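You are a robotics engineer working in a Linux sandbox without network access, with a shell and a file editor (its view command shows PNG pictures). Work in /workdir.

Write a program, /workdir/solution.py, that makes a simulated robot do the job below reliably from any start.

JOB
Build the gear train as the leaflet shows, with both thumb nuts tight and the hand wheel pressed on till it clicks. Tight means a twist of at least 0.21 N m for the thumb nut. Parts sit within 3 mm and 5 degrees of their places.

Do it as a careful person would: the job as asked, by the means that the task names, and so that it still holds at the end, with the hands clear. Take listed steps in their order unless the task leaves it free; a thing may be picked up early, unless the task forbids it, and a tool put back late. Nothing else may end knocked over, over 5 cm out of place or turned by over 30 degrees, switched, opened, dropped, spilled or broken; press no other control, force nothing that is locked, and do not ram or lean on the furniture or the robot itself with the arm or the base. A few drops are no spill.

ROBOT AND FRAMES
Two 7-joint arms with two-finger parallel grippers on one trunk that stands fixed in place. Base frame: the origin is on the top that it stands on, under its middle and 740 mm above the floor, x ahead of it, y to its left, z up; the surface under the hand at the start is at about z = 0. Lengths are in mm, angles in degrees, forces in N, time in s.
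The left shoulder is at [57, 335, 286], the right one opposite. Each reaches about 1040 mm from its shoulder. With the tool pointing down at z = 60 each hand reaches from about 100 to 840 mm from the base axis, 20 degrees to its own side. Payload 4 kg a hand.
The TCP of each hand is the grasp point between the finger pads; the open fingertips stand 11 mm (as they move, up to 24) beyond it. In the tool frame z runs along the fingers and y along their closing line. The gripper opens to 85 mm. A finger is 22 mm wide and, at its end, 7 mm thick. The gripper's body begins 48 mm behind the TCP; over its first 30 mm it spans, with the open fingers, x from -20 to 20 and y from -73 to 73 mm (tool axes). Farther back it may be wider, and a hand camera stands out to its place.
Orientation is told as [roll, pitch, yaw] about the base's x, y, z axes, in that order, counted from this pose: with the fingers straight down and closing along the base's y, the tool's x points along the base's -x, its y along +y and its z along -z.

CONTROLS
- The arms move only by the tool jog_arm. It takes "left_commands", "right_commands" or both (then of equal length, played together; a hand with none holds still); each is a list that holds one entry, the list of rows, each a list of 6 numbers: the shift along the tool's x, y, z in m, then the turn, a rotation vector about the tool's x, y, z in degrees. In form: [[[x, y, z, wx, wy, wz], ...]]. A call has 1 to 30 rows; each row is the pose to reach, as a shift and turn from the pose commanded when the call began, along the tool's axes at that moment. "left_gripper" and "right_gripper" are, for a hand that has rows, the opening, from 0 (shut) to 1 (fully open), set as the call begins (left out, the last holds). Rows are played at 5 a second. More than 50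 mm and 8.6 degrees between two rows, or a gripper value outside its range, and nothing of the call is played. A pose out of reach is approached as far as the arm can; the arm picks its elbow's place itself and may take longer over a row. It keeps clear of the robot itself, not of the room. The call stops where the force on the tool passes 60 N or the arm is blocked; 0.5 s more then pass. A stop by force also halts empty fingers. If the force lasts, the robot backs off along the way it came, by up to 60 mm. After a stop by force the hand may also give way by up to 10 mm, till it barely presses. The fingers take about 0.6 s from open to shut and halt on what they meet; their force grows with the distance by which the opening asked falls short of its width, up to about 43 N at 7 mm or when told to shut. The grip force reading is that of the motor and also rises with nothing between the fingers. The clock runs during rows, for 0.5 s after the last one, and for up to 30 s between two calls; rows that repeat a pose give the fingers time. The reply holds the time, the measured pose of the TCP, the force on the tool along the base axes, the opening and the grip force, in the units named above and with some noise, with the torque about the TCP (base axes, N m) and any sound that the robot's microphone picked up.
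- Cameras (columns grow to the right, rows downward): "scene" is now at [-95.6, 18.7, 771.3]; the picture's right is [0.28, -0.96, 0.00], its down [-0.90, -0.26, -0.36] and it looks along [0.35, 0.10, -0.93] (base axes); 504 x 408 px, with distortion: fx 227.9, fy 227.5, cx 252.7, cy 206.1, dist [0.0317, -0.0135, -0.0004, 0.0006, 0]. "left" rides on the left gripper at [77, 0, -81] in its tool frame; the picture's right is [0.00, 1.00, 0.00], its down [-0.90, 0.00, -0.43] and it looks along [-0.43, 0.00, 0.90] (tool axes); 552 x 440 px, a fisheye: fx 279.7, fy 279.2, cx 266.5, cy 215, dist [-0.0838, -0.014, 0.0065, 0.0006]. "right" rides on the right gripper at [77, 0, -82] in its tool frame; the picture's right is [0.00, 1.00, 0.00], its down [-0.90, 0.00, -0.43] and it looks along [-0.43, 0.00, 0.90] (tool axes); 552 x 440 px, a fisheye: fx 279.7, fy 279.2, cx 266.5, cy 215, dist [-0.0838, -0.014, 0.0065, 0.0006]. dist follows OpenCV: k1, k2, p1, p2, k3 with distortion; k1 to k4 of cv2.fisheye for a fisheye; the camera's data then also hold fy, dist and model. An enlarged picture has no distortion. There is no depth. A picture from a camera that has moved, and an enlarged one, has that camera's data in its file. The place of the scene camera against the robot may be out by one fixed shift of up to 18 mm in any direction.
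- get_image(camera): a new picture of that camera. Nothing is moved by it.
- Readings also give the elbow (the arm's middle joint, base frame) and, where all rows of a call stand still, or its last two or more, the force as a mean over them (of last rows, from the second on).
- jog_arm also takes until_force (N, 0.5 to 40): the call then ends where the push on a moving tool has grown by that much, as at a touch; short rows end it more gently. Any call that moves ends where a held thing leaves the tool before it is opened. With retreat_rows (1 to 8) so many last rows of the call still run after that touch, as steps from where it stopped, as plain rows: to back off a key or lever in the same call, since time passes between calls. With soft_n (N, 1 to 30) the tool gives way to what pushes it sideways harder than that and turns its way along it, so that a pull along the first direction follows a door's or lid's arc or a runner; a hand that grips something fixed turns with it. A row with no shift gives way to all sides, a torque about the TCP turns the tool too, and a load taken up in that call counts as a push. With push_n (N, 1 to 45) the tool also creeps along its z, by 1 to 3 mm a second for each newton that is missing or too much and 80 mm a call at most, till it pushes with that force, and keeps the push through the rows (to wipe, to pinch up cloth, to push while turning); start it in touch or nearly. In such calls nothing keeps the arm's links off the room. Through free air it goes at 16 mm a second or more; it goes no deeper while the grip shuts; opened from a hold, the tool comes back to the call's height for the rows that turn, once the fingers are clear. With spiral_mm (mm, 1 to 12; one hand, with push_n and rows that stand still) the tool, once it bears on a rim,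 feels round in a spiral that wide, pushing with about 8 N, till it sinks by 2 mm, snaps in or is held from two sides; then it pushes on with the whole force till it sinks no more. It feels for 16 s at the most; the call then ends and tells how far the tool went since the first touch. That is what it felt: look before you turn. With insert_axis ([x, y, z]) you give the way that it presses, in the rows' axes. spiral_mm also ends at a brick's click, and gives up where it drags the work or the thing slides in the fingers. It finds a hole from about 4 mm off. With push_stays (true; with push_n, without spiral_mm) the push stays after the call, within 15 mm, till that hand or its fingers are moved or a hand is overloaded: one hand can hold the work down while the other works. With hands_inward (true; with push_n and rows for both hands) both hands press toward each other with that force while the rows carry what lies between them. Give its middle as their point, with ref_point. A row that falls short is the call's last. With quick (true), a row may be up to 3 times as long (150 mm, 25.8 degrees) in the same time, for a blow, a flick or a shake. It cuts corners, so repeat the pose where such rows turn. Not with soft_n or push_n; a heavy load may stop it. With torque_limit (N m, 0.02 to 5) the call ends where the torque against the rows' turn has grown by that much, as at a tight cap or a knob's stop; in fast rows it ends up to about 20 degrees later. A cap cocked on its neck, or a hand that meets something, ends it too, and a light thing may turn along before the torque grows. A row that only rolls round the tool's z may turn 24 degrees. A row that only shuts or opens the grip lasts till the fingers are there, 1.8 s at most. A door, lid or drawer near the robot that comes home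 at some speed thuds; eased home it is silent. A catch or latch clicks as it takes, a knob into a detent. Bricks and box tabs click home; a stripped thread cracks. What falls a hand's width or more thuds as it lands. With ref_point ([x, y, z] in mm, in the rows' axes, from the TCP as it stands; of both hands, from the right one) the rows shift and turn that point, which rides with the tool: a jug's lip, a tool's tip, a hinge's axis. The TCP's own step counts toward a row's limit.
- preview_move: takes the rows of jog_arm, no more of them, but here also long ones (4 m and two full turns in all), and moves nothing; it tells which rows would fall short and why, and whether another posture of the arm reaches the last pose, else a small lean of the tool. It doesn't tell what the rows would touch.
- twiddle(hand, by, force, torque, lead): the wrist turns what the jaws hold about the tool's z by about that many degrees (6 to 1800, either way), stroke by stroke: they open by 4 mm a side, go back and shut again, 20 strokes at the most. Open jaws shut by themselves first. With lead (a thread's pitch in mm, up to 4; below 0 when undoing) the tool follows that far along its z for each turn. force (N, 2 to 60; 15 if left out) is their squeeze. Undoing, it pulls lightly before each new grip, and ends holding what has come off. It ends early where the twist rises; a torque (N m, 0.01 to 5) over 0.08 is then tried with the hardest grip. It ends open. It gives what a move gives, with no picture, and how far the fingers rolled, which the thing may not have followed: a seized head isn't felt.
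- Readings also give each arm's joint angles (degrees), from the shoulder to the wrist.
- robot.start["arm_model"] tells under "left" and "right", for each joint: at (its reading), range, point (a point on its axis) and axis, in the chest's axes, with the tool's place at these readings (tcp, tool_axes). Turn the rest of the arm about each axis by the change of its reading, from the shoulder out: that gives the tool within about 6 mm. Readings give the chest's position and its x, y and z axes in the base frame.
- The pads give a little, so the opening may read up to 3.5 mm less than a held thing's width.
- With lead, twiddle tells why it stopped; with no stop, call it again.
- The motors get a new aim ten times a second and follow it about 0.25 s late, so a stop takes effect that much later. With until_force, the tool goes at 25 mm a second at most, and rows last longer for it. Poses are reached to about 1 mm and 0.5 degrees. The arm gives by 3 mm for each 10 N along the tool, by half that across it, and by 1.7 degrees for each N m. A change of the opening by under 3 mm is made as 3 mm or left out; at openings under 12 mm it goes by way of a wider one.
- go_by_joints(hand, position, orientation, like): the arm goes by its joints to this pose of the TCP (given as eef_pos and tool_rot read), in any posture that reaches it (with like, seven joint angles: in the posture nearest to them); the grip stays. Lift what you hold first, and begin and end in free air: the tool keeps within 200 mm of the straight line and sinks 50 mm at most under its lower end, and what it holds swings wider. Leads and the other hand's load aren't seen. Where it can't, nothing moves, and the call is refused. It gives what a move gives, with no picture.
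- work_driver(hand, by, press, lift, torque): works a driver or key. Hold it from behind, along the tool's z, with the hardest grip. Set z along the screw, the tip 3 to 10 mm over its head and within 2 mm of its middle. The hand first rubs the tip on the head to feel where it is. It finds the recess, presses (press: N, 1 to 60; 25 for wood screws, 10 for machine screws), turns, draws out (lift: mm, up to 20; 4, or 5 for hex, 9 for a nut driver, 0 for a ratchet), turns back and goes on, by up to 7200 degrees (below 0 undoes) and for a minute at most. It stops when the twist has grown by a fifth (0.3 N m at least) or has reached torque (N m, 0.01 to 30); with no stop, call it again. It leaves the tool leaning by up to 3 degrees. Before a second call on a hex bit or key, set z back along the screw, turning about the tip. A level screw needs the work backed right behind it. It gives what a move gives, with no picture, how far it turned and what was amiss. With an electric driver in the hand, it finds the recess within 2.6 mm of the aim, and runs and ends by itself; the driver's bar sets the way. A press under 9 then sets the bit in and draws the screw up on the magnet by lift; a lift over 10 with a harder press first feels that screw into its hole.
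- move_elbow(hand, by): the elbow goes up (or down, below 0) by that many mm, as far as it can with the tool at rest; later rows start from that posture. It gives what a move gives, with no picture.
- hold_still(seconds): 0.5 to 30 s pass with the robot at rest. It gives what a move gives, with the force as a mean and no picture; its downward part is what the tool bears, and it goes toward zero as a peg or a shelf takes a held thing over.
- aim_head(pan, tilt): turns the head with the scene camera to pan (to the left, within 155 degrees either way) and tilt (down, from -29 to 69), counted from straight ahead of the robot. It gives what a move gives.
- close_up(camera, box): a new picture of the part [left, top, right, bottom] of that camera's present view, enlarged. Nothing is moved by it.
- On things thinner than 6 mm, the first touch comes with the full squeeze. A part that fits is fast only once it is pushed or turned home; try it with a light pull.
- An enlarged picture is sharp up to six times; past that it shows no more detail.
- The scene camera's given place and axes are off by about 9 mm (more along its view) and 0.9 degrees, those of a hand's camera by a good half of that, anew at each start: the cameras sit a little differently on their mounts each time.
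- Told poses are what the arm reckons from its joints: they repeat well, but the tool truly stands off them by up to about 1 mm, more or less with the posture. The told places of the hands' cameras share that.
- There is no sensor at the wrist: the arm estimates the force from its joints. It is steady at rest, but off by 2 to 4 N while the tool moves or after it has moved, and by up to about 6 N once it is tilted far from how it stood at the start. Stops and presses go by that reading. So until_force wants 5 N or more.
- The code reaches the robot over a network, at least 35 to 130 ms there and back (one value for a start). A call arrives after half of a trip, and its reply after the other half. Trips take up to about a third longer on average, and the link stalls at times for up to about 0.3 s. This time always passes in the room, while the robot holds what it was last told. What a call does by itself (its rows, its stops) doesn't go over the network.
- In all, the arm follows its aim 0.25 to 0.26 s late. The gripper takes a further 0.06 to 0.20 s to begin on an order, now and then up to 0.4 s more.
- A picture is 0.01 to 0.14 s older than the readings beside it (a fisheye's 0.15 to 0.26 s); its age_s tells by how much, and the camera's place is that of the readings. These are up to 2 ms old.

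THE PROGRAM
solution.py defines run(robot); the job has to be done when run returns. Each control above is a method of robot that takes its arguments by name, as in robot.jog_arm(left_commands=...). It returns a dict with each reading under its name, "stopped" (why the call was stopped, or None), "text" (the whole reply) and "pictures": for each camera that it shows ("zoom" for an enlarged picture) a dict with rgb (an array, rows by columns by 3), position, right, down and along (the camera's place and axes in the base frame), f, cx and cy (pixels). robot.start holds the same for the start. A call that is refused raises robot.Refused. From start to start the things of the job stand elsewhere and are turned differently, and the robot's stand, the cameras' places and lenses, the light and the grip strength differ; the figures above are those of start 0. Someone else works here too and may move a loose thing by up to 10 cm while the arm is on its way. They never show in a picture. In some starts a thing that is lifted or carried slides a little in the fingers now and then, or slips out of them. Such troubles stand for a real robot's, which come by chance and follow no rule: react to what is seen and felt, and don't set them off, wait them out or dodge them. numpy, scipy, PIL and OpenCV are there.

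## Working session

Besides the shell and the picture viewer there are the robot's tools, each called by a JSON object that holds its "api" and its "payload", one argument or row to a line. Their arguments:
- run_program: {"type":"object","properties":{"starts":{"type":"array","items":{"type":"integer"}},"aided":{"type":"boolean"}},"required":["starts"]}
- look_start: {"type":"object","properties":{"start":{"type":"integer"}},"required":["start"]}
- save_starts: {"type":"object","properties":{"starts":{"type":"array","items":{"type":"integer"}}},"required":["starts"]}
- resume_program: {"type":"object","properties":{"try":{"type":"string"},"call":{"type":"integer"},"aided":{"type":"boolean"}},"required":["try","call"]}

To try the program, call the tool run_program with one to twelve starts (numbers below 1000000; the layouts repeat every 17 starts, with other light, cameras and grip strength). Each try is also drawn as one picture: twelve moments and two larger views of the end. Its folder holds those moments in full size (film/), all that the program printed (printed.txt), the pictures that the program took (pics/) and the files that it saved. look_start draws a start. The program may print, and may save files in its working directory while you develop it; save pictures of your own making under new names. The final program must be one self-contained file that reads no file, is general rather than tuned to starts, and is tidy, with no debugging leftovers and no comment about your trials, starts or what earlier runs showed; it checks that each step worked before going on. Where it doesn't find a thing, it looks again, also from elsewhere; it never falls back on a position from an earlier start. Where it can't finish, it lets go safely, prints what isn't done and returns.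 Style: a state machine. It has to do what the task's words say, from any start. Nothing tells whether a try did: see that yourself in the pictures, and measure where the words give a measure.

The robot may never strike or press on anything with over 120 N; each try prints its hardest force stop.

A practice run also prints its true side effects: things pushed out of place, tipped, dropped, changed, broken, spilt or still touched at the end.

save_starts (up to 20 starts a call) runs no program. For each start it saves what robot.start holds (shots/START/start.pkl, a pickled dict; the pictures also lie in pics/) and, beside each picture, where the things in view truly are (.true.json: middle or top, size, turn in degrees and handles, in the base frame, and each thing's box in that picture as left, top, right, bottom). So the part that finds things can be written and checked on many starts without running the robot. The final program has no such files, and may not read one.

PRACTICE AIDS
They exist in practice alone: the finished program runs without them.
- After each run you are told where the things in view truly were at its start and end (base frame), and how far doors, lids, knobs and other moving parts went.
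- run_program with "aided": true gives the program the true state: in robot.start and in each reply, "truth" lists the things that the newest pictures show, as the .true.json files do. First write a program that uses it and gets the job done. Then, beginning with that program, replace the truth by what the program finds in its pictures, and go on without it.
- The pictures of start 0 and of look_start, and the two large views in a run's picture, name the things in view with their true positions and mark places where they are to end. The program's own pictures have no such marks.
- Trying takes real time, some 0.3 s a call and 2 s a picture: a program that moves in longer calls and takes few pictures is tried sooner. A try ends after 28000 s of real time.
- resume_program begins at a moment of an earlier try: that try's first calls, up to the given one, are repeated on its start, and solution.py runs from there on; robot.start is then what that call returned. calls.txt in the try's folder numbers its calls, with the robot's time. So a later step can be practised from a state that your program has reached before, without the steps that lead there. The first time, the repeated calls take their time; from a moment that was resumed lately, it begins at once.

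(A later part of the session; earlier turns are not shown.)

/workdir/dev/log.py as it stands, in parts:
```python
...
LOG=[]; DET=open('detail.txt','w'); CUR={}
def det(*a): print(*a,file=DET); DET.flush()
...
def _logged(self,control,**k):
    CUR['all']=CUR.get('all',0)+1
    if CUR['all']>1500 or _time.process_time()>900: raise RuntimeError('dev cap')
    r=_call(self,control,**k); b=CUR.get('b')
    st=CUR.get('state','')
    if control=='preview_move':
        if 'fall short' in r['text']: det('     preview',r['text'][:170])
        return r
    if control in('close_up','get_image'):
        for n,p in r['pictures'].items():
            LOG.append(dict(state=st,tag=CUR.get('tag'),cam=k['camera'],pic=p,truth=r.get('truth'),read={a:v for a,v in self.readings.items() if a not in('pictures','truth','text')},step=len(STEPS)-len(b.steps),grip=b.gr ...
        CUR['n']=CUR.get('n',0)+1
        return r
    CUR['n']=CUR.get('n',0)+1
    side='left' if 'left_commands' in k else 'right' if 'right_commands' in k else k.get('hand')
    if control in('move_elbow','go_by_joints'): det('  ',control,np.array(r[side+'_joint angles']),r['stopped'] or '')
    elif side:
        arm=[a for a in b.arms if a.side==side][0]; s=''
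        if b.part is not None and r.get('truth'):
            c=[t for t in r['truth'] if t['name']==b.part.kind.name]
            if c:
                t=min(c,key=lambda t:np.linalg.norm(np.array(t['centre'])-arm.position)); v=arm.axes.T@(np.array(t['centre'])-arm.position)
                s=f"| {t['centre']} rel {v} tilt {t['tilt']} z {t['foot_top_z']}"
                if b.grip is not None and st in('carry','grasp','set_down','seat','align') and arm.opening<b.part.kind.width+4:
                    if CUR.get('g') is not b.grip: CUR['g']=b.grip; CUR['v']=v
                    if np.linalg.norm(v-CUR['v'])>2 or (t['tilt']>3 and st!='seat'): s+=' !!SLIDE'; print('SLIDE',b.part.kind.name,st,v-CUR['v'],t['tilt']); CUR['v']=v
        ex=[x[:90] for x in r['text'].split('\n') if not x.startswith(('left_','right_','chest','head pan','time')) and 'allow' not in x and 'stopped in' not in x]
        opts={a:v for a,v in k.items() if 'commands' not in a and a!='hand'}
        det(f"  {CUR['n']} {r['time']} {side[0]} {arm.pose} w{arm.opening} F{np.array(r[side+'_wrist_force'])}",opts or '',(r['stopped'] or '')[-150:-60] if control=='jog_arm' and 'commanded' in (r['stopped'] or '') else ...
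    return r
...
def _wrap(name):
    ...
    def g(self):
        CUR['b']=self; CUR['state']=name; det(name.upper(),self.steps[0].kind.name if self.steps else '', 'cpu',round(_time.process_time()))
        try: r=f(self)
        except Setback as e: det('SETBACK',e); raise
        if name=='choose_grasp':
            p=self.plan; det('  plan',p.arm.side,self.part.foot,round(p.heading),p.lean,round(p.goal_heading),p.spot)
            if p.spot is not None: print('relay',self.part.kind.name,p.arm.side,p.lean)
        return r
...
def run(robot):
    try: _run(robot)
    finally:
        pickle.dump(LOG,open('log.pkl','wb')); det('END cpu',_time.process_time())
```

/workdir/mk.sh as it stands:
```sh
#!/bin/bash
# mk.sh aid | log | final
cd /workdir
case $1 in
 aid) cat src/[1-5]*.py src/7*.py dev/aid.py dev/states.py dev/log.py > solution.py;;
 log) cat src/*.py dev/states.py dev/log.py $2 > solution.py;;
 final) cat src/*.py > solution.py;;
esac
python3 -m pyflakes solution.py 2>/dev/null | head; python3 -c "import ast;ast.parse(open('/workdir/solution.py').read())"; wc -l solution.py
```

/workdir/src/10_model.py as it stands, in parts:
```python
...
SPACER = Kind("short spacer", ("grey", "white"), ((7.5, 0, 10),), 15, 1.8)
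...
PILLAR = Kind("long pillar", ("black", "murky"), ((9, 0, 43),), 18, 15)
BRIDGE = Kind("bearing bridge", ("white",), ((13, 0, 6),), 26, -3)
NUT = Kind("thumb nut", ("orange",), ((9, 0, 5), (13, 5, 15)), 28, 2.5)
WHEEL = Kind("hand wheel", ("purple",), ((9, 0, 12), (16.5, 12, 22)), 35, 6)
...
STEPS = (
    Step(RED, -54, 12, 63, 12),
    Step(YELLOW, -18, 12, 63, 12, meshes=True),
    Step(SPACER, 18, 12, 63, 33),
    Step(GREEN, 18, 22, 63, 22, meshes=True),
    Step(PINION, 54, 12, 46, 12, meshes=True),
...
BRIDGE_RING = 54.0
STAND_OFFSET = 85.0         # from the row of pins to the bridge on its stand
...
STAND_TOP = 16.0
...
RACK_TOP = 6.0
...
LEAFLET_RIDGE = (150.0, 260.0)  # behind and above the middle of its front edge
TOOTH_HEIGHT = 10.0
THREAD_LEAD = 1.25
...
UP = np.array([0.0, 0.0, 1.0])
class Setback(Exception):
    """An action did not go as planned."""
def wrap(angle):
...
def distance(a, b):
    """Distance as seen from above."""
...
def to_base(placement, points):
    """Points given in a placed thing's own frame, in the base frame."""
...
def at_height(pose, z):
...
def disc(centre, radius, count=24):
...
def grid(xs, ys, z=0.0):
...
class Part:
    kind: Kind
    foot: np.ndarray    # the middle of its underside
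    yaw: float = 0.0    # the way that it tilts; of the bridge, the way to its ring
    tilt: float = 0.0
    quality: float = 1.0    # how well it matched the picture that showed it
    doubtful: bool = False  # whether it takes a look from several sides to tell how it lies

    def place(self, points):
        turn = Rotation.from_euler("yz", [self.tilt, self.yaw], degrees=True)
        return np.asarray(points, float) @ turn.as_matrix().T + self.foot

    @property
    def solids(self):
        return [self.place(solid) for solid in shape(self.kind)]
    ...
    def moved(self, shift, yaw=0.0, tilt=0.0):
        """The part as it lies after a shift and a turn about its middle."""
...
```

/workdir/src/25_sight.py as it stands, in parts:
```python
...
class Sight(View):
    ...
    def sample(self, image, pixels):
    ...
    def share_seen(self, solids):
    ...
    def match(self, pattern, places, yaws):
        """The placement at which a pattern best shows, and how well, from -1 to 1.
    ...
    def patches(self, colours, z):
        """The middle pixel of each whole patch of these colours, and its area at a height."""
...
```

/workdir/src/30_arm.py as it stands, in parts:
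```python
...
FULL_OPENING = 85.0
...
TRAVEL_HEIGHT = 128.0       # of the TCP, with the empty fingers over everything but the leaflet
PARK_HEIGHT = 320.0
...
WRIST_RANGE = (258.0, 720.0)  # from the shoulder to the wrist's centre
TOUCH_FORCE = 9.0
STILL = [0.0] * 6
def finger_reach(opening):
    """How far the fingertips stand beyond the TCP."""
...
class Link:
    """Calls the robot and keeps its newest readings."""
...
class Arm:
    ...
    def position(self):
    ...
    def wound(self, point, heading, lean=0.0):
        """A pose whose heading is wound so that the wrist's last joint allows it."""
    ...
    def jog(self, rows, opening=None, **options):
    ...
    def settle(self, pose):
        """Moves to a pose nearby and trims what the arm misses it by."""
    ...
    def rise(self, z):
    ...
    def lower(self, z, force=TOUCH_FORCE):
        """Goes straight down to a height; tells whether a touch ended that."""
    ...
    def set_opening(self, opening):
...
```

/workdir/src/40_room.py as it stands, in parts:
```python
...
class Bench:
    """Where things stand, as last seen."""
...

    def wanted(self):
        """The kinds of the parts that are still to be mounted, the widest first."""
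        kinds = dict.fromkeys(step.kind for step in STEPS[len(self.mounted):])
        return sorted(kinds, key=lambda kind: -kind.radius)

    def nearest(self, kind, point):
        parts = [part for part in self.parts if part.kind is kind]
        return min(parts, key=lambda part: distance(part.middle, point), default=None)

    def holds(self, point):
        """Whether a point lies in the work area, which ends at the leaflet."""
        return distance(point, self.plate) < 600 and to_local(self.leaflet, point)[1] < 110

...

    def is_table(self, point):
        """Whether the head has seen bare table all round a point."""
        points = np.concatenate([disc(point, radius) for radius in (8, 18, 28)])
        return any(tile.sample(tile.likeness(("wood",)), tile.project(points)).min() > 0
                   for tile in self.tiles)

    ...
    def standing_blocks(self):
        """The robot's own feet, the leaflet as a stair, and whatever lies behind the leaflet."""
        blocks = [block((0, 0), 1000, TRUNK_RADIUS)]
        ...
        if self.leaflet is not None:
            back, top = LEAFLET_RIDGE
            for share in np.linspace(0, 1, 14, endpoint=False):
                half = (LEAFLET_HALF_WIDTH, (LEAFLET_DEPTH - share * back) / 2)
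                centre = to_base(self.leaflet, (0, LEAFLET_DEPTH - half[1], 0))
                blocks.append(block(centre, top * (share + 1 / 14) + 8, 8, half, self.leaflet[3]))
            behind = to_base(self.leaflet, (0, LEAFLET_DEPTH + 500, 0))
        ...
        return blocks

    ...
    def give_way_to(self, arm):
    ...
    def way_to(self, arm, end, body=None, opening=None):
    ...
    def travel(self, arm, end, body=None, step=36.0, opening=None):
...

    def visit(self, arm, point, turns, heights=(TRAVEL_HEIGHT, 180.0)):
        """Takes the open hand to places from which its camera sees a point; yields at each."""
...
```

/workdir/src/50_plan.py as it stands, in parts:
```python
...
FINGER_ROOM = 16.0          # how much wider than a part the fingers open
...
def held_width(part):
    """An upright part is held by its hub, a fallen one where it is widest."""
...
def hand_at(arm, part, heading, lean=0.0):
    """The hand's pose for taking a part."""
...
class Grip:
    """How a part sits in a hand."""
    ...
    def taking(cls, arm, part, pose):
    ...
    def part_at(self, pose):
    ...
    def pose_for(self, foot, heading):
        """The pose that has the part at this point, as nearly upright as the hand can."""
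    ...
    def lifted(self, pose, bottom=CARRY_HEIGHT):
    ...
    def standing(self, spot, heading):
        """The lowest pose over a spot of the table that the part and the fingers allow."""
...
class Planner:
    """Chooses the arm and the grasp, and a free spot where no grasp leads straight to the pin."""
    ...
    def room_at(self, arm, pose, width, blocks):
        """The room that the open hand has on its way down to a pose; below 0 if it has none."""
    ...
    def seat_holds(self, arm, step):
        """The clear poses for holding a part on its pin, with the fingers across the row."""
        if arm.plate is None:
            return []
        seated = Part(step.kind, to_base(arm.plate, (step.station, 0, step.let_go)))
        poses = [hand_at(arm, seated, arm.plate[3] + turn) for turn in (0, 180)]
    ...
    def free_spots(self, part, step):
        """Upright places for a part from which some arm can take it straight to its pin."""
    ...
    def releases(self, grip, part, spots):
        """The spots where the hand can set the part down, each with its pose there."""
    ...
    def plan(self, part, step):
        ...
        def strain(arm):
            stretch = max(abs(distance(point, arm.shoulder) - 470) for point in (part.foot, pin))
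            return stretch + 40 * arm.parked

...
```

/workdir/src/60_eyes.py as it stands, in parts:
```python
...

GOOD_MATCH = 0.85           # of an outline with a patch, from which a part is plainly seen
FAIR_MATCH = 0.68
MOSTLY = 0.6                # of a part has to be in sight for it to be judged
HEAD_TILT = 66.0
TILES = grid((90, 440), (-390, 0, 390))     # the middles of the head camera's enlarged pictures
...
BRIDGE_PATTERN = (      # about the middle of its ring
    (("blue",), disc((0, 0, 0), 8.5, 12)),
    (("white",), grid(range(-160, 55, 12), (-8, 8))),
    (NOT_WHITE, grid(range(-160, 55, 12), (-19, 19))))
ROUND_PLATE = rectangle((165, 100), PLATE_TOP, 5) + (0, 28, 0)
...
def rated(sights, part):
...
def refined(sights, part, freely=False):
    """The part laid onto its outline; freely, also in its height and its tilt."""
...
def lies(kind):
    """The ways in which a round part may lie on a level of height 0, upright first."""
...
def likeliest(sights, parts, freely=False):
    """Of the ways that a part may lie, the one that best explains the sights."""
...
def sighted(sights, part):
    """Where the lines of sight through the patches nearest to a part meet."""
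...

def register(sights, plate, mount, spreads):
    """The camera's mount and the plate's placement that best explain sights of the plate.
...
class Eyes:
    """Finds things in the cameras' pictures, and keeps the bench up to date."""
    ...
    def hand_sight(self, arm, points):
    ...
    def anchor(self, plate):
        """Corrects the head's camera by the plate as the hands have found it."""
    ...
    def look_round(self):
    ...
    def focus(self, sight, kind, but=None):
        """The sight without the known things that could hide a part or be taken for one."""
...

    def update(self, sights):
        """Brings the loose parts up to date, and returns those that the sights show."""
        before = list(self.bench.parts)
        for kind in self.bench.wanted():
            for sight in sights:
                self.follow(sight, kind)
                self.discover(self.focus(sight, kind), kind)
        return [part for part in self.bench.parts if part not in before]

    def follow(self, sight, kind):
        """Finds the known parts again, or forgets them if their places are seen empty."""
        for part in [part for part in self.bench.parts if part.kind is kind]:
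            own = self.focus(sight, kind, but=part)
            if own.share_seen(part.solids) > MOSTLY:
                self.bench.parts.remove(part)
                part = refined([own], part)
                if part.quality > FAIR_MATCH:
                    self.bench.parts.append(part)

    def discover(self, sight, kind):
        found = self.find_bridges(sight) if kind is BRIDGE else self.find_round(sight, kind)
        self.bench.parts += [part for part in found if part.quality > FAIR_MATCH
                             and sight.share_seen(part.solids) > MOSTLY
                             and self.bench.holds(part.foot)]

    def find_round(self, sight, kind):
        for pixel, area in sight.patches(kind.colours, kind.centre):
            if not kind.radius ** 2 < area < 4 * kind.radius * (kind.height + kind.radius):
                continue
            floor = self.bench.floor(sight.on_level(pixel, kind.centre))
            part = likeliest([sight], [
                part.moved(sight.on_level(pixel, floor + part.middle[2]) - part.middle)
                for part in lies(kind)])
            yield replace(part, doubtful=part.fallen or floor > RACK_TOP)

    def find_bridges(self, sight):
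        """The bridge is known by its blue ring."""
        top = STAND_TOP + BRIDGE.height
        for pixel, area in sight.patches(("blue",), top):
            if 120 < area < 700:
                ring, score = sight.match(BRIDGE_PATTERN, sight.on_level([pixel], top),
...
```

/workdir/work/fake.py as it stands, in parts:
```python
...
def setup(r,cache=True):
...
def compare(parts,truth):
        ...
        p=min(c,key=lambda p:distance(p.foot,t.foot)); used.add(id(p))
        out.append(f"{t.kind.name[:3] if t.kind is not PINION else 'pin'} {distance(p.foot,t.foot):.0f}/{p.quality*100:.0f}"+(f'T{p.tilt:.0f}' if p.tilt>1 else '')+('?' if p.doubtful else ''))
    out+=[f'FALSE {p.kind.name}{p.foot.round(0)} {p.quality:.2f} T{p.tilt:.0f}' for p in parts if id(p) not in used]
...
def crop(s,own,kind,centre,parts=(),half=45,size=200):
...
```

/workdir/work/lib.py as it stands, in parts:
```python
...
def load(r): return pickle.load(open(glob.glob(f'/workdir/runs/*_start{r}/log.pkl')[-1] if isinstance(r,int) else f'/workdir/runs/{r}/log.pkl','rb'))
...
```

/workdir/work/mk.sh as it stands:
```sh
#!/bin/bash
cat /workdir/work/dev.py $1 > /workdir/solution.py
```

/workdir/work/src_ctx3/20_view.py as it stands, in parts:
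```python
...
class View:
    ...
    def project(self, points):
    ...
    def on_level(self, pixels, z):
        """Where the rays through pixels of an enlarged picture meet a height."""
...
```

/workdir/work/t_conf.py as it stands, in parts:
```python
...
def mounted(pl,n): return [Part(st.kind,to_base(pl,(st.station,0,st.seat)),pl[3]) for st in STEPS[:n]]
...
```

```bash
cd /workdir; python3 - <<'E'
s=open('src/10_model.py').read()
s=s.replace("    doubtful: bool = False  # whether it takes a look from several sides to tell how it lies","    checked: bool = False   # whether a look from several sides has told how it lies")
open('src/10_model.py','w').write(s)

s=open('src/60_eyes.py').read()
s=s.replace("GOOD_MATCH = 0.85 ","GOOD_MATCH = 0.9  ")
a=s.index('    def update('); 
s=s[:a]+'''    def update(self, sights):
        for kind in self.bench.wanted():
            for sight in sights:
                self.follow(sight, kind)
                self.discover(self.focus(sight, kind), kind)

    def follow(self, sight, kind):
        """Finds the known parts again, or forgets them where their places are seen empty."""
        for part in [part for part in self.bench.parts if part.kind is kind]:
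            own = self.focus(sight, kind, but=part)
            if own.share_seen(part.solids) > MOSTLY:
                self.bench.parts.remove(part)
                if part.checked or kind is BRIDGE:
                    self.take_in(own, refined([own], part))
                else:
                    self.take_in(own, self.round_part(own, kind, own.project(part.middle)))

    def discover(self, sight, kind):
        if kind is BRIDGE:
            for pixel, area in sight.patches(("blue",), STAND_TOP):
                if 120 < area < 700:
                    self.take_in(sight, self.bridge(sight, pixel))
            return
        for pixel, area in sight.patches(kind.colours, kind.centre):
            if kind.radius ** 2 < area < 4 * kind.radius * (kind.height + kind.radius):
                self.take_in(sight, self.round_part(sight, kind, pixel))

    def take_in(self, sight, part):
        if (part.quality > FAIR_MATCH and self.bench.holds(part.foot)
                and sight.share_seen(part.solids) > MOSTLY):
            self.bench.parts.append(part)

    def round_part(self, sight, kind, pixel):
        floor = self.bench.floor(sight.on_level(pixel, kind.centre))
        return likeliest([sight], [
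            lie.moved(sight.on_level(pixel, floor + lie.middle[2]) - lie.middle)
            for lie in lies(kind)])

    @staticmethod
    def bridge(sight, pixel):
        """The bridge whose blue ring would be at a pixel."""
        place = sight.on_level([pixel], STAND_TOP + BRIDGE.height)
        ring, _ = sight.match(BRIDGE_PATTERN, place, range(0, 360, 2))
        foot = to_base(ring, (-BRIDGE_RING, 0, -BRIDGE.height))
        return refined([sight], Part(BRIDGE, foot, ring[3]))

    def examine(self, part, sights):
        """Finds from sights on several sides how a part lies, and how high."""
        bench, kind = self.bench, part.kind
        sights = [self.focus(sight, kind, but=part) for sight in sights]
        sights = [sight for sight in sights if sight.share_seen(part.solids) > MOSTLY]
        bench.parts.remove(part)
        if len(sights) > 1 and kind is BRIDGE:
            part = refined(sights, refined(sights, part, True), True)
        elif len(sights) > 1:
            middle = sighted(sights, part)
            part = likeliest(sights, [lie.moved(middle - lie.middle) for lie in lies(kind)], True)
        gap = part.bottom - bench.floor(part.middle)
        if part.quality > FAIR_MATCH:
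            bench.parts.append(replace(part.moved(-gap * UP * (gap < 4)), checked=True))

    def part_on_pin(self, arm, step):
        """The step's part at whatever height it sits on its pin; None if it is not there."""
        kind = step.kind
        part = Part(kind, to_base(arm.plate, (step.station, 0, step.seat)), arm.plate[3])
        sight = self.hand_sight(arm, np.concatenate([part.points, disc(part.middle, 55)]))
        if kind in SHADES:
            return part if SHADES[kind][0] < shade(sight, part) < SHADES[kind][1] else None
        part = max((rated([sight], part.moved(rise * UP)) for rise in range(-3, 60, 3)),
                   key=lambda part: part.quality)
        shift = fit([sight], kind.colours, lambda shift: part.moved(shift).solids,
                    (0.05, 0.05, 5), (6, 6, 6))
        part = rated([sight], part.moved(shift))
        return replace(part, checked=True) if part.quality > 0.5 else None
'''
s=s.replace('''def register(''','''def shade(sight, part):
    """How bright the top of a part is against what shows beside it."""
    grey, top = cv2.blur(sight.rgb.mean(2), (3, 3)) + 5, part.kind.height
    rim, beside = (np.median(sight.sample(grey, sight.project(part.place(points))))
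                   for points in (disc((0, 0, top), part.kind.radius - 1.5, 48),
                                  grid((-6, 0, 6), (-16, 16), top)))
    return rim / beside


def register(''',1)
s=s.replace("HEAD_TILT =","SHADES = {SPACER: (1.0, math.inf), PILLAR: (0.0, 0.62)}     # of colourless parts on the grey plate\nHEAD_TILT =")
open('src/60_eyes.py','w').write(s)

s=open('src/40_room.py').read()
s=s.replace('''            back, top = LEAFLET_RIDGE
''','''            back, top = LEAFLET_RIDGE
            margin = 10 if self.measured else 30
''').replace("top * (share + 1 / 14) + 8, 8, half, self.leaflet[3]))","top * (share + 1 / 14) + 12, margin, half,\n                                    self.leaflet[3]))")
s=s.replace('''
    def wanted(self):''','''    measured: bool = False      # whether the hands' cameras have made these places exact

    def wanted(self):''')
s=s.replace('''    def is_table(self, point):''','''    def rests_plainly(self, part):
        """Whether a part is where one picture is enough to tell how it lies."""
        if part.kind is BRIDGE:
            return distance(part.foot, to_base(self.plate, (0, STAND_OFFSET, 0))) < 15
        return not part.fallen and part.foot[2] < RACK_TOP + 1

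    def is_table(self, point):''')
s=s.replace('''    def visit(self''','''    def handiest(self, point):
        return min(self.arms, key=lambda arm: abs(distance(arm.shoulder, point) - EASY_REACH))

    def visit(self''')
open('src/40_room.py','w').write(s)
s=open('src/30_arm.py').read()
s=s.replace("TOUCH_FORCE =","EASY_REACH = 470.0\nTOUCH_FORCE =")
open('src/30_arm.py','w').write(s)
s=open('src/50_plan.py').read()
s=s.replace("""            stretch = max(abs(distance(point, arm.shoulder) - 470) for point in (part.foot, pin))
            return stretch + 40 * arm.parked""","""            reaches = [distance(point, arm.shoulder) for point in (part.foot, pin)]
            return max(abs(reach - EASY_REACH) for reach in reaches) + 40 * arm.parked""")
s=s.replace('''        if arm.plate is None:
            return []
''','')
open('src/50_plan.py','w').write(s)
E
cat > src/70_task.py <<'E'


# ---------------------------------------------------------------------------- the job

STATES_PER_STEP = 120       # after so many states without a finished step, it gives up
HEAD_PANS = (0, 35, -35)
LOOKOUTS = grid((-70, 130, 330, 530), range(-500, 501, 200))
MESH_TURNS = (12, -12, 6, -6, 18, 0, -15, 9, -3, 15, -9, 3)
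SPIRALS = (3, 5, 8)
NUT_TORQUE = 0.3
PRESS_FORCE = 45.0


class Builder:
    """The state machine: each state is a method that returns the next one."""

    def __init__(self, robot):
        self.link = Link(robot)
        self.arms = [Arm(self.link, side) for side in ("left", "right")]
        self.bench = Bench(self.arms)
        self.eyes = Eyes(self.link, self.bench)
        self.planner = Planner(self.bench)
        self.pans = itertools.cycle(HEAD_PANS)
        self.steps = list(STEPS)
        self.plan = None
        self.grip = None        # while a part is held
        self.begin_step()

    def begin_step(self):
        self.patience = STATES_PER_STEP
        self.part = None        # the one being worked on, as it last stood
        self.wary = False       # after a setback, a part may lie in any way
        self.fastened = False
        self.looks = self.look_elsewhere()

    @property
    def step(self):
        return self.steps[0]

    @property
    def arm(self):
        return self.plan.arm

    def run(self):
        state = self.survey
        while state and self.steps and self.patience > 0:
            self.patience -= 1
            try:
                state = state()
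            except Setback as setback:
                print(f"{self.step.kind.name}: {setback}")
                self.patience -= 5
                state = self.recover
        self.finish()

    # ------------------------------------------------------------------ getting to know the bench

    def survey(self):
        for arm in self.arms:
            arm.rise(PARK_HEIGHT)
        for arm in self.arms:
            if not arm.parked:
                arm.follow([arm.rest], opening=FULL_OPENING)
                arm.parked = True
        self.eyes.survey(next(self.pans))
        return self.calibrate

    def calibrate(self):
        bench = self.bench
        for arm in self.arms:
            stops = bench.visit(arm, to_base(bench.plate, (0, 20, 0)), (-120, -60, 0, 60, 120))
            self.eyes.calibrate(arm, [self.eyes.hand_sight(arm, to_base(bench.plate, ROUND_PLATE))
                                      for _ in stops])
        bench.give_way_to(None)
        self.eyes.anchor(np.mean([arm.plate for arm in self.arms], 0))
        bench.measured = True
        return self.take_stock

    def take_stock(self):
        self.bench.give_way_to(None)
        self.eyes.look_round()
        return self.find

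    def candidates(self):
        return [part for part in self.bench.parts if part.kind is self.step.kind]

    def find(self):
        if not self.candidates():
            return self.search
        pin = to_base(self.bench.plate, (self.step.station, 0, 0))
        part = self.part = min(self.candidates(),
                               key=lambda part: distance(part.foot, pin) + 1000 * part.fallen)
        trusted = part.checked or self.bench.rests_plainly(part) and not self.wary
        return self.choose_grasp if trusted else self.examine

    def search(self):
        for _ in self.looks:
            if self.candidates():
                return self.find
        print(f"{self.step.kind.name}: it is nowhere to be seen")
        return None

    def look_elsewhere(self):
        """Looks from where the hand is, from the head, then from all over; yields after each."""
        bench, eyes = self.bench, self.eyes
        last = np.zeros(3) if self.part is None else self.part.foot
        for arm in self.arms:
            if not arm.parked and self.part is not None:
                yield eyes.update([eyes.hand_sight(arm, disc(last, 170))])
        bench.give_way_to(None)
        yield eyes.look_round()
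        for point in sorted(filter(bench.holds, LOOKOUTS), key=lambda point: distance(point, last)):
            arm = bench.handiest(point)
            for _ in itertools.islice(bench.visit(arm, point, (0, 70, -70), (180.0,)), 2):
                yield eyes.update([eyes.hand_sight(arm, disc(point, 190))])

    def examine(self):
        """Finds from several sides how the part lies."""
        part, arm = self.part, self.bench.handiest(self.part.foot)
        stops = self.bench.visit(arm, part.middle, (-90, 0, 90), (TRAVEL_HEIGHT,))
        round_it = np.concatenate([part.points, disc(part.middle, 75)])
        self.eyes.examine(part, [self.eyes.hand_sight(arm, round_it) for _ in stops])
        return self.find

    # ------------------------------------------------------------------ fetching a part

    def choose_grasp(self):
        self.plan = self.planner.plan(self.part, self.step)
        return self.approach

    def grasp_pose(self):
        heading = self.plan.heading
        if self.part.kind is BRIDGE or self.part.fallen:
            heading += wrap(2 * (self.part.yaw - heading)) / 2
        return hand_at(self.arm, self.part, heading, self.plan.lean)

    def approach(self):
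        """Comes down in two stages and looks at each, since things may be moved meanwhile."""
        width = held_width(self.part)
        self.bench.travel(self.arm, at_height(self.grasp_pose(), TRAVEL_HEIGHT),
                          opening=width + FINGER_ROOM)
        if not self.still_there(110):
            return self.find
        self.arm.follow([at_height(self.grasp_pose(), TRAVEL_HEIGHT - 5)])
        self.descend(max(self.part.points[:, 2].max() + 12, 48) + finger_reach(width))
        if not self.still_there(75):
            self.arm.rise(TRAVEL_HEIGHT)
            return self.find
        return self.grasp

    def still_there(self, radius):
        """Looks at the part and round it; tells whether the chosen grasp still suits."""
        before = self.part
        round_it = np.concatenate([before.points, disc(before.foot, radius)])
        self.eyes.update([self.eyes.hand_sight(self.arm, round_it)])
        same = [part for part in self.candidates() if distance(part.middle, before.middle) < 25
                and abs(part.tilt - before.tilt) < 12]
        if not same:
            return False
        self.part = min(same, key=lambda part: distance(part.middle, before.middle))
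        blocks = self.bench.blocks(without=self.part)
        return self.planner.room_at(self.arm, self.grasp_pose(), held_width(before), blocks) > -1

    def descend(self, z):
        if self.arm.lower(z):
            raise Setback("the fingers met something on the way down")

    def grasp(self):
        arm, part, pose = self.arm, self.part, self.grasp_pose()
        self.bench.parts.remove(part)
        arm.settle(at_height(pose, arm.position[2]))
        self.descend(pose[2])
        arm.set_opening(0)
        if not -4 < arm.opening - held_width(part) < 5:
            raise Setback(f"the fingers closed to {arm.opening} mm")
        self.grip = Grip.taking(arm, part, arm.pose)
        self.looks = self.look_elsewhere()
        if self.plan.spot is None and distance(arm.position, self.on_pin(0)) < 4:
            return self.seat
        arm.follow([self.grip.lifted(arm.pose)], step=20)
        self.check_grip()
        return self.carry

    def holding(self):
        return self.grip is not None and -5 < self.arm.opening - self.grip.width < 6

    def check_grip(self):
        if not self.holding():
            raise Setback("it has slipped out of the fingers")

    def on_pin(self, z):
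        pin = to_base(self.arm.plate, (self.step.station, 0, z))
        return self.grip.pose_for(pin, self.plan.goal_heading)

    def goal(self):
        if self.plan.spot is None:
            return self.on_pin(self.step.entry + 7)
        return self.grip.standing(self.plan.spot, self.plan.goal_heading)

    def carry(self):
        self.bench.travel(self.arm, self.grip.lifted(self.goal()), self.grip.body, step=28)
        self.check_grip()
        return self.align if self.plan.spot is None else self.set_down

    def set_down(self):
        arm, pose = self.arm, self.goal()
        arm.follow([self.grip.lifted(pose)])
        arm.lower(pose[2] - 2)
        if arm.position[2] > pose[2] + 8 or not self.holding():
            raise Setback("it did not reach the table")
        self.part = self.grip.part_at(arm.pose)
        self.part.foot[2] -= self.part.bottom
        self.bench.parts.append(self.part)
        self.let_go()
        return self.find

    def let_go(self):
        self.arm.set_opening(self.grip.width + FINGER_ROOM - 2)
        self.grip = None
        self.arm.rise(TRAVEL_HEIGHT)

    # ------------------------------------------------------------------ fitting it

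    def align(self):
        self.arm.settle(self.goal())
        return self.seat

    def gap(self):
        """How far the held part still has to go down."""
        return self.grip.part_at(self.arm.pose).foot[2] - self.step.let_go

    def seat(self):
        """Lowers the part down its pin, feeling for the pin and for the gaps between teeth."""
        arm, step = self.arm, self.step
        self.link.sounds.clear()
        turns, spirals = list(MESH_TURNS if step.meshes else ()), list(SPIRALS)
        while self.gap() > 3 and spirals:
            arm.lower(self.on_pin(step.let_go - 2)[2])
            self.check_grip()
            if 3 < self.gap() < TOOTH_HEIGHT + 6 and turns:
                clear = arm.pose + (0, 0, 3, 0, 0)
                arm.follow([clear, np.r_[clear[:3], self.on_pin(0)[3] + turns.pop(0), clear[4]]])
            elif self.gap() > 3:
                arm.jog([STILL] * 5, push_n=10, spiral_mm=spirals.pop(0))
        if self.gap() > step.entry - step.let_go - 2.5:
            raise Setback("it does not go onto its pin")
        if step.kind is NUT:
            return self.tighten
        self.let_go()
        return self.press if step.kind is WHEEL else self.inspect

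    def tighten(self):
        """Turns the nut down, from a fresh grip if the hand is not right over the stud."""
        arm, step = self.arm, self.step
        nut = Part(NUT, to_base(arm.plate, (step.station, 0, step.let_go)))
        pose = hand_at(arm, nut, self.plan.goal_heading)
        if np.linalg.norm(arm.position - pose[:3]) > 2.5:
            arm.set_opening(NUT.width + FINGER_ROOM)
            arm.settle(pose)
        for _ in range(6):
            reply = self.link("twiddle", hand=arm.side, by=1800, force=15, torque=NUT_TORQUE,
                              lead=THREAD_LEAD)
            if reply["stopped"]:
                break
        self.fastened = "rose to the torque" in (reply["stopped"] or "")
        self.let_go()
        return self.inspect

    def clicked(self):
        return any("snap" in sound or "click" in sound for sound in self.link.sounds)

    def press(self):
        """Pushes on the wheel with the shut fingertips till it clicks."""
        arm, step = self.arm, self.step
        top = step.seat + WHEEL.height + finger_reach(0)
        arm.set_opening(0)
        arm.settle(arm.wound(to_base(arm.plate, (step.station, 0, top + 12)), arm.pose[3]))
        arm.lower(top - 3)
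        arm.jog([STILL] * 15, push_n=PRESS_FORCE)
        if not self.clicked():
            arm.jog([[0.0, 0.0, 0.001 * row, 0.0, 0.0, 0.0] for row in (1, 2, 3, 3, 3)])
        arm.jog([[0.0, 0.0, -0.008 * row, 0.0, 0.0, 0.0] for row in (1, 2, 3, 3)])
        self.fastened = self.clicked()
        arm.rise(TRAVEL_HEIGHT + 10)
        arm.set_opening(WHEEL.width + FINGER_ROOM)
        return self.inspect

    def inspect(self):
        step = self.step
        part = self.eyes.part_on_pin(self.arm, step)
        if part is None:
            raise Setback("it is not on its pin")
        if abs(part.foot[2] - step.seat) > 5 or step.kind in (NUT, WHEEL) and not self.fastened:
            self.bench.parts.append(part)
            raise Setback("it is not home")
        part.foot[2] = step.seat
        self.bench.mounted.append(part)
        self.steps.pop(0)
        self.begin_step()
        return self.find

    # ------------------------------------------------------------------ when things go wrong

    def recover(self):
        self.wary = True
        self.looks = self.look_elsewhere()
        if self.holding():
            return self.put_aside
        self.grip = None
        for arm in self.arms:
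            if not arm.parked:
                arm.set_opening(arm.opening + FINGER_ROOM)
                arm.rise(TRAVEL_HEIGHT)
        return self.take_stock if self.bench.measured else self.survey

    def put_aside(self):
        """Finds a free spot for the held part, so that it can be taken afresh."""
        arm, grip, part = self.arm, self.grip, self.part
        arm.rise(grip.lifted(arm.pose)[2])
        spots = self.planner.free_spots(part, self.step)[:24:3] + [part.foot * (1, 1, 0)]
        for spot, pose in self.planner.releases(grip, part, spots):
            if self.bench.way_to(arm, grip.lifted(pose), grip.body):
                self.plan = replace(self.plan, goal_heading=pose[3], spot=spot)
                return self.carry
        return None

    def finish(self):
        try:
            if self.holding():
                self.arm.lower(self.grip.lifted(self.arm.pose, -2)[2])
                self.let_go()
            if self.bench.plate is not None:
                self.bench.give_way_to(None)
        except Setback as setback:
            print(f"While clearing the hands: {setback}")
        if self.steps:
            print("Not done:", ", ".join(step.kind.name for step in self.steps))


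def run(robot):
    Builder(robot).run()
E
python3 - <<'E'
s=open('/workdir/src/40_room.py').read()
a=s.index('    def nearest('); b=s.index('    def holds(')
s=s[:a]+s[b:]
open('/workdir/src/40_room.py','w').write(s)
s=open('/workdir/dev/log.py').read()
s=s.replace("tag=CUR.get('tag')","tag=st")
s=s.replace("        CUR['n']=CUR.get('n',0)+1\n        return r","        CUR['n']=CUR.get('n',0)+1; det('   pic',len(LOG)-1,k['camera'])\n        return r")
s=s.replace("""        if name=='choose_grasp':""","""        if name in('approach','examine','search','take_stock','inspect'):
            ps=self.bench.parts if name=='take_stock' else self.candidates() if self.steps and name!='inspect' else []
            T=[t for t in (LOG[-1]['truth'] or [])]
            for p in ps:
                c=sorted([t for t in T if t['name']==p.kind.name],key=lambda t:distance(t['centre'],p.foot))[:1]
                det('   part',p.kind.name,p.foot,f'yaw {p.yaw:.0f} tilt {p.tilt:.0f} q {p.quality:.2f}','checked'*p.checked,*[f"| err {p.place((0,0,p.kind.height/2))-t['centre']} tilt {t['tilt']}" for t in c])
            if name in('examine','search'): print(name,self.step.kind.name,[(p.foot.round().tolist(),round(p.tilt)) for p in ps])
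        if name=='choose_grasp':""")
s=s.replace("if p.spot is not None: print('relay',self.part.kind.name,p.arm.side,p.lean)","if self.part.fallen: print('righting',self.part.kind.name,p.arm.side,round(p.lean))")
s=s.replace("det('END cpu',_time.process_time())","det('END cpu',_time.process_time()); print('calls',CUR.get('n'),'cpu',round(_time.process_time()))")
open('/workdir/dev/log.py','w').write(s)
E
echo "STATES='survey calibrate take_stock find search examine choose_grasp approach grasp carry set_down align seat tighten press inspect recover put_aside finish'.split()" > dev/states.py
sed -i "s/+('?' if p.doubtful else '')//" work/fake.py
./mk.sh log; cd work; python3 t_seat.py | head -6; python3 t_stock.py | grep -E "MISS|FALSE|T[0-9]"; python3 - <<'E'
import sys; sys.argv+=['x']
from t_conf import *
L,b,ey,link,hs=setup(62); L=load(28)
b.arms[1].mount,_=register([hs(e) for e in L if e['tag']=='cal' and e['cam']=='right'],b.plate,np.zeros(6),(4,.7,10))
S=[hs(e) for e in L[51:54]]
for s in S:
    b.parts=[]; ey.discover(ey.focus(s,PILLAR),PILLAR); print([(p.middle,p.yaw,p.tilt,p.quality) for p in b.parts])
ey.examine(b.parts[0],S); print([(p.middle,p.yaw,p.tilt,p.quality) for p in b.parts])
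E
```

```text
1734 solution.py
54 red -1.1/86 yel 0.2/92 sho 0.0/100 gre -0.7/91 blu 1.4/91 lon 0.0/100 lon 0.0/100 bea -0.9/99 thu -0.3/96 thu 0.9/95
57 red 2.6/84 yel 2.4/85 sho 0.0/100 gre -0.6/91 blu -0.2/93 lon 0.0/100 lon 0.0/100 bea 2.3/96 thu 0.8/98 thu 1.0/95
61 red 1.0/87 yel 0.8/86 sho 0.0/100 gre -0.7/92 blu -0.6/90 lon 0.0/100 lon 0.0/100 bea 1.5/91 thu -1.3/96 thu -0.4/95
62 red 0.6/87 yel 2.1/86 sho 0.0/100 gre 1.5/91 blu 0.3/92 lon 0.0/100 lon 0.0/100 bea -0.4/91 thu 0.6/96 thu 0.5/94
64 red -1.4/87 yel 0.8/92 sho 0.0/100 gre -0.1/91 blu 3.2/93 lon 0.0/100 lon 0.0/100 bea 0.8/91 thu 0.3/96 thu -0.7/95
66 red 1.1/86 yel 2.9/87 sho 0.0/100 gre 0.3/91 blu -0.7/93 lon 0.0/100 lon 0.0/100 bea 0.7/92 thu 2.1/95 thu -1.1/97
57 red 2/96 yel 1/99 gre 1/98 sho 2/100 pin 1/92 lon 1/100 lon 0/99 bea 2/100 thu 0/100 thu 1/100 han 3/100 FALSE bearing bridge[ 363. -135.   16.] 1.00 T0 1.7
61 red 1/93 yel 1/99 gre 1/96 sho 1/100 pin 1/86 lon 1/98 lon 2/94 bea 1/99 thu 1/100 MISS thumb nut[ 87. -27.   0.] han 1/99 1.3
70 red 1/95 yel 2/98 gre 0/97 sho 1/98 pin 1/89 MISS long pillar[ 89. -19.   0.] lon 1/98 bea 2/98 thu 2/100 thu 2/100 han 2/98 1.8
73 red 1/99 yel 11/93T125 gre 1/98 sho 1/99 pin 2/88 lon 1/95 lon 2/95 bea 2/100 thu 1/100 thu 1/100 han 1/99 1.7
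[(array([293.45, 252.84,   9.  ]), np.float64(82.07299934318496), np.float64(90.00006490754215), np.float64(0.9814607226006726))]
[(array([291.85, 253.3 ,   9.  ]), np.float64(81.22799961026362), np.float64(89.99997066692649), np.float64(0.9999140006879945))]
[(array([290.6 , 252.87,   9.  ]), np.float64(80.75232414273016), np.float64(89.99997491949338), np.float64(0.9965547703180212))]
[(array([291.75, 252.68,   9.09]), np.float64(81.18233290121839), np.float64(90.23337901831492), np.float64(0.9837134073771624))]
```

```bash
cd /workdir; python3 - <<'E'
s=open('src/60_eyes.py').read()
s=s.replace('''        if (part.quality > FAIR_MATCH and self.bench.holds(part.foot)
                and sight.share_seen(part.solids) > MOSTLY):
''','''        known = any(other.kind is part.kind and distance(other.middle, part.middle) < 12
                    for other in self.bench.parts)
        if (not known and part.quality > FAIR_MATCH and self.bench.holds(part.foot)
                and sight.share_seen(part.solids) > MOSTLY):
''')
open('src/60_eyes.py','w').write(s)
E
./mk.sh log
```

```text
1736 solution.py
```

{"api": "run_program", "payload": {
  "starts": [100,102,105,112],
  "aided": true
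}}

```text
start 100: the program ran to its end; ended at 934 s after 480 calls; force stops 0; side effects: none; picture: runs/017_start100/film.png
truly, at the start (base frame, mm): red gear middle [486.0, 225.0, 20.0], turned -88.0 degrees; yellow gear middle [237.0, 183.0, 20.0], turned 30.0 degrees; green gear middle [599.0, 300.0, 15.0], turned -91.0 degrees; short spacer middle [296.0, 254.0, 5.0], turned -107.0 degrees; blue pinion middle [66.0, -150.0, 32.0], turned -94.0 degrees; long pillar middle [270.0, -132.0, 21.0], turned -97.0 degrees; long pillar middle [181.0, 141.0, 21.0], turned -37.0 degrees; bearing bridge middle [361.0, 64.0, 19.0], turned -135.0 degrees; thumb nut middle [250.0, -74.0, 8.0], turned 78.0 degrees; thumb nut middle [113.0, 32.0, 8.0], turned 52.0 degrees; hand wheel middle [372.0, -14.0, 11.0], turned -2.0 degrees; leaflet middle [501.0, -77.0, 133.0], turned -135.0 degrees; cordless heat gun power switch middle [694.0, -314.0, 195.0], turned to -12.0 degrees (shut -12.0, open 12.0)
truly, at the end (base frame, mm): red gear middle [339.0, 162.0, 32.0], turned -24.0 degrees; yellow gear middle [314.0, 136.0, 32.0], turned 1.0 degrees; green gear middle [288.0, 111.0, 37.0], turned -51.0 degrees; short spacer middle [288.0, 111.0, 17.0], turned -137.0 degrees; blue pinion middle [263.0, 85.0, 44.0], turned -140.0 degrees; long pillar middle [231.0, 55.0, 31.0], turned 172.0 degrees; long pillar middle [370.0, 193.0, 31.0], turned -67.0 degrees; bearing bridge middle [301.0, 124.0, 56.0], turned -135.0 degrees; thumb nut middle [370.0, 193.0, 66.0], turned 74.0 degrees; thumb nut middle [231.0, 54.0, 66.0], turned 41.0 degrees; hand wheel middle [263.0, 85.0, 77.0], turned -92.0 degrees; filament spool middle [283.0, -735.0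, 33.0], turned 45.0 degrees
truly, parts that move: cordless heat gun power switch turns from -12 (shut) to 12 (open) degrees: -12 at the start, -12 to -12 on the way, -12 at the end
search green gear [([597.0, 299.0, 0.0], 0)]
calls 342 cpu 18

start 102: the program ran to its end; ended at 986 s after 423 calls; force stops 0; side effects: none; picture: runs/017_start102/film.png
truly, at the start (base frame, mm): red gear middle [150.0, 290.0, 20.0], turned -40.0 degrees; yellow gear middle [336.0, 273.0, 20.0], turned 40.0 degrees; green gear middle [461.0, 193.0, 15.0], turned 94.0 degrees; short spacer middle [235.0, 225.0, 5.0], turned -158.0 degrees; blue pinion middle [39.0, 121.0, 32.0], turned 21.0 degrees; long pillar middle [133.0, 128.0, 21.0], turned 23.0 degrees; long pillar middle [148.0, -214.0, 21.0], turned 141.0 degrees; bearing bridge middle [290.0, 64.0, 19.0], turned -135.0 degrees; thumb nut middle [170.0, -124.0, 8.0], turned -27.0 degrees; thumb nut middle [14.0, -239.0, 8.0], turned -17.0 degrees; hand wheel middle [216.0, -77.0, 11.0], turned -32.0 degrees; leaflet middle [492.0, -13.0, 133.0], turned -136.0 degrees; cordless heat gun power switch middle [623.0, -314.0, 195.0], turned to -12.0 degrees (shut -12.0, open 12.0)
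truly, at the end (base frame, mm): red gear middle [268.0, 162.0, 32.0], turned -87.0 degrees; yellow gear middle [243.0, 137.0, 32.0], turned 20.0 degrees; green gear middle [217.0, 111.0, 37.0], turned 95.0 degrees; short spacer middle [217.0, 111.0, 17.0], turned 112.0 degrees; blue pinion middle [191.0, 86.0, 44.0], turned -36.0 degrees; long pillar middle [300.0, 193.0, 31.0], turned -68.0 degrees; long pillar middle [160.0, 54.0, 31.0], turned 79.0 degrees; bearing bridge middle [230.0, 124.0, 56.0], turned -135.0 degrees; thumb nut middle [299.0, 193.0, 66.0], turned 114.0 degrees; thumb nut middle [161.0, 54.0, 66.0], turned 49.0 degrees; hand wheel middle [191.0, 86.0, 77.0], turned -107.0 degrees; filament spool middle [212.0, -735.0, 33.0], turned 45.0 degrees; build plate middle [404.0, -588.0, 20.0], turned 45.0 degrees
truly, parts that move: cordless heat gun power switch turns from -12 (shut) to 12 (open) degrees: -12 at the start, -12 to -12 on the way, -12 at the end
calls 341 cpu 19

start 105: the program crashed; ended at 538 s after 1500 calls; force stops 0; side effects: none; picture: runs/017_start105/film.png
truly, at the start (base frame, mm): red gear middle [330.0, 368.0, 20.0], turned -55.0 degrees; yellow gear middle [243.0, 577.0, 20.0], turned -163.0 degrees; green gear middle [227.0, 460.0, 15.0], turned -154.0 degrees; short spacer middle [138.0, 327.0, 5.0], turned -103.0 degrees; blue pinion middle [373.0, 96.0, 32.0], turned -89.0 degrees; long pillar middle [354.0, 305.0, 21.0], turned -85.0 degrees; long pillar middle [357.0, 140.0, 21.0], turned -163.0 degrees; bearing bridge middle [310.0, 200.0, 19.0], turned -90.0 degrees; thumb nut middle [48.0, 201.0, 8.0], turned -26.0 degrees; thumb nut middle [322.0, 5.0, 8.0], turned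 -163.0 degrees; hand wheel middle [171.0, -153.0, 11.0], turned -86.0 degrees; leaflet middle [510.0, 215.0, 133.0], turned -89.0 degrees
truly, at the end (base frame, mm): red gear middle [225.0, 254.0, 32.0], turned -39.0 degrees; yellow gear middle [243.0, 577.0, 20.0], turned -163.0 degrees; green gear middle [227.0, 460.0, 15.0], turned -154.0 degrees; short spacer middle [138.0, 327.0, 5.0], turned -103.0 degrees; blue pinion middle [373.0, 96.0, 32.0], turned -89.0 degrees; long pillar middle [354.0, 305.0, 21.0], turned -85.0 degrees; long pillar middle [357.0, 140.0, 21.0], turned -163.0 degrees; bearing bridge middle [310.0, 200.0, 19.0], turned -90.0 degrees; thumb nut middle [48.0, 201.0, 8.0], turned -26.0 degrees; thumb nut middle [322.0, 5.0, 8.0], turned -163.0 degrees; hand wheel middle [171.0, -153.0, 11.0], turned -86.0 degrees; stepper driver middle [104.0, -770.0, 16.0], turned -90.0 degrees; stepper driver middle [156.0, -795.0, 16.0], turned 90.0 degrees; fan bridge middle [222.0, -805.0, 24.0], turned -90.0 degrees; stepper driver middle [104.0, -820.0, 16.0], turned 90.0 degrees; stepper driver middle [156.0, -845.0, 16.0], turned -90.0 degrees
search yellow gear [([245.0, 576.0, -0.0], 0)]
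yellow gear: no arm can take the yellow gear
search yellow gear [([244.0, 577.0, 0.0], 0)]
examine yellow gear [([243.0, 577.0, 0.0], 0)]
yellow gear: no arm can take the yellow gear
search yellow gear [([244.0, 577.0, 0.0], 0)]
examine yellow gear [([243.0, 577.0, 0.0], 0)]
yellow gear: no arm can take the yellow gear
search yellow gear [([244.0, 577.0, 0.0], 0)]
examine yellow gear [([243.0, 577.0, 0.0], 0)]
yellow gear: no arm can take the yellow gear
search yellow gear [([244.0, 577.0, 0.0], 0)]
examine yellow gear [([243.0, 577.0, 0.0], 0)]
yellow gear: no arm can take the yellow gear
search yellow gear [([244.0, 577.0, 0.0], 0)]
examine yellow gear [([243.0, 577.0, 0.0], 0)]
calls 288 cpu 79
Traceback (most recent call last):
  File "solution.py", line 1734, in run
    try: _run(robot)
         ~~~~^^^^^^^
  File "solution.py", line 1672, in run
    Builder(robot).run()
    ~~~~~~~~~~~~~~~~~~^^
  File "solution.py", line 1380, in run
    state = state()
  File "solution.py", line 1716, in g
    try: r=f(self)
           ~^^^^^^
  File "solution.py", line 1459, in choose_grasp
    self.plan = self.planner.plan(self.part, self.step)
                ~~~~~~~~~~~~~~~~~^^^^^^^^^^^^^^^^^^^^^^
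  File "solution.py", line 1055, in plan
    plan = way(arm, part, step)
  File "solution.py", line 1042, in by_way_of_spot
    if self.leads_on(grip, part, there, grasp, goal):
       ~~~~~~~~~~~~~^^^^^^^^^^^^^^^^^^^^^^^^^^^^^^^^
  File "solution.py", line 1017, in leads_on
    return any(grip.arm.reaches([*there, lifted, *carry, goal])
  File "solution.py", line 1017, in <genexpr>
    return any(grip.arm.reaches([*there, lifted, *carry, goal])
               ~~~~~~~~~~~~~~~~^^^^^^^^^^^^^^^^^^^^^^^^^^^^^^^^
  File "solution.py", line 608, in reaches
    reply = self.link("preview_move", **{f"{self.side}_commands": [self.rows(poses)]})
  File "solution.py", line 1683, in _logged
    if CUR['all']>1500 or _time.process_time()>900: raise RuntimeError('dev cap')
                                                    ^^^^^^^^^^^^^^^^^^^^^^^^^^^^^
RuntimeError: dev cap

start 112: the program ran to its end; ended at 1038 s after 468 calls; force stops 0; side effects: none; picture: runs/017_start112/film.png
truly, at the start (base frame, mm): red gear middle [502.0, 298.0, 20.0], turned 93.0 degrees; yellow gear middle [233.0, 219.0, 20.0], turned -130.0 degrees; green gear middle [238.0, 407.0, 15.0], turned -33.0 degrees; short spacer middle [498.0, 159.0, 5.0], turned 54.0 degrees; blue pinion middle [136.0, 41.0, 32.0], turned 164.0 degrees; long pillar middle [437.0, 53.0, 21.0], turned -146.0 degrees; long pillar middle [18.0, -114.0, 21.0], turned 17.0 degrees; bearing bridge middle [361.0, 64.0, 19.0], turned -135.0 degrees; thumb nut middle [254.0, -81.0, 8.0], turned -105.0 degrees; thumb nut middle [87.0, -27.0, 8.0], turned 71.0 degrees; hand wheel middle [199.0, -107.0, 11.0], turned 41.0 degrees; leaflet middle [501.0, -77.0, 133.0], turned -135.0 degrees; cordless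 heat gun power switch middle [694.0, -314.0, 195.0], turned to -12.0 degrees (shut -12.0, open 12.0)
truly, at the end (base frame, mm): red gear middle [339.0, 162.0, 32.0], turned 136.0 degrees; yellow gear middle [313.0, 137.0, 32.0], turned -176.0 degrees; green gear middle [288.0, 111.0, 37.0], turned -87.0 degrees; short spacer middle [288.0, 111.0, 17.0], turned 89.0 degrees; blue pinion middle [262.0, 86.0, 44.0], turned 146.0 degrees; long pillar middle [370.0, 193.0, 31.0], turned 139.0 degrees; long pillar middle [231.0, 54.0, 31.0], turned 2.0 degrees; bearing bridge middle [300.0, 124.0, 56.0], turned -135.0 degrees; thumb nut middle [370.0, 193.0, 66.0], turned -99.0 degrees; thumb nut middle [231.0, 54.0, 66.0], turned 108.0 degrees; hand wheel middle [262.0, 86.0, 77.0], turned -19.0 degrees; filament spool middle [283.0, -735.0, 33.0], turned 45.0 degrees
truly, parts that move: cordless heat gun power switch turns from -12 (shut) to 12 (open) degrees: -12 at the start, -12 to -12 on the way, -12 at the end
yellow gear: the right arm was stopped in row 6 (right hand): the held thing left the tool
examine yellow gear [([282.0, 215.0, 0.0], 0)]
SLIDE long pillar carry [-0.   2.2  0.4] 0
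calls 392 cpu 21
```

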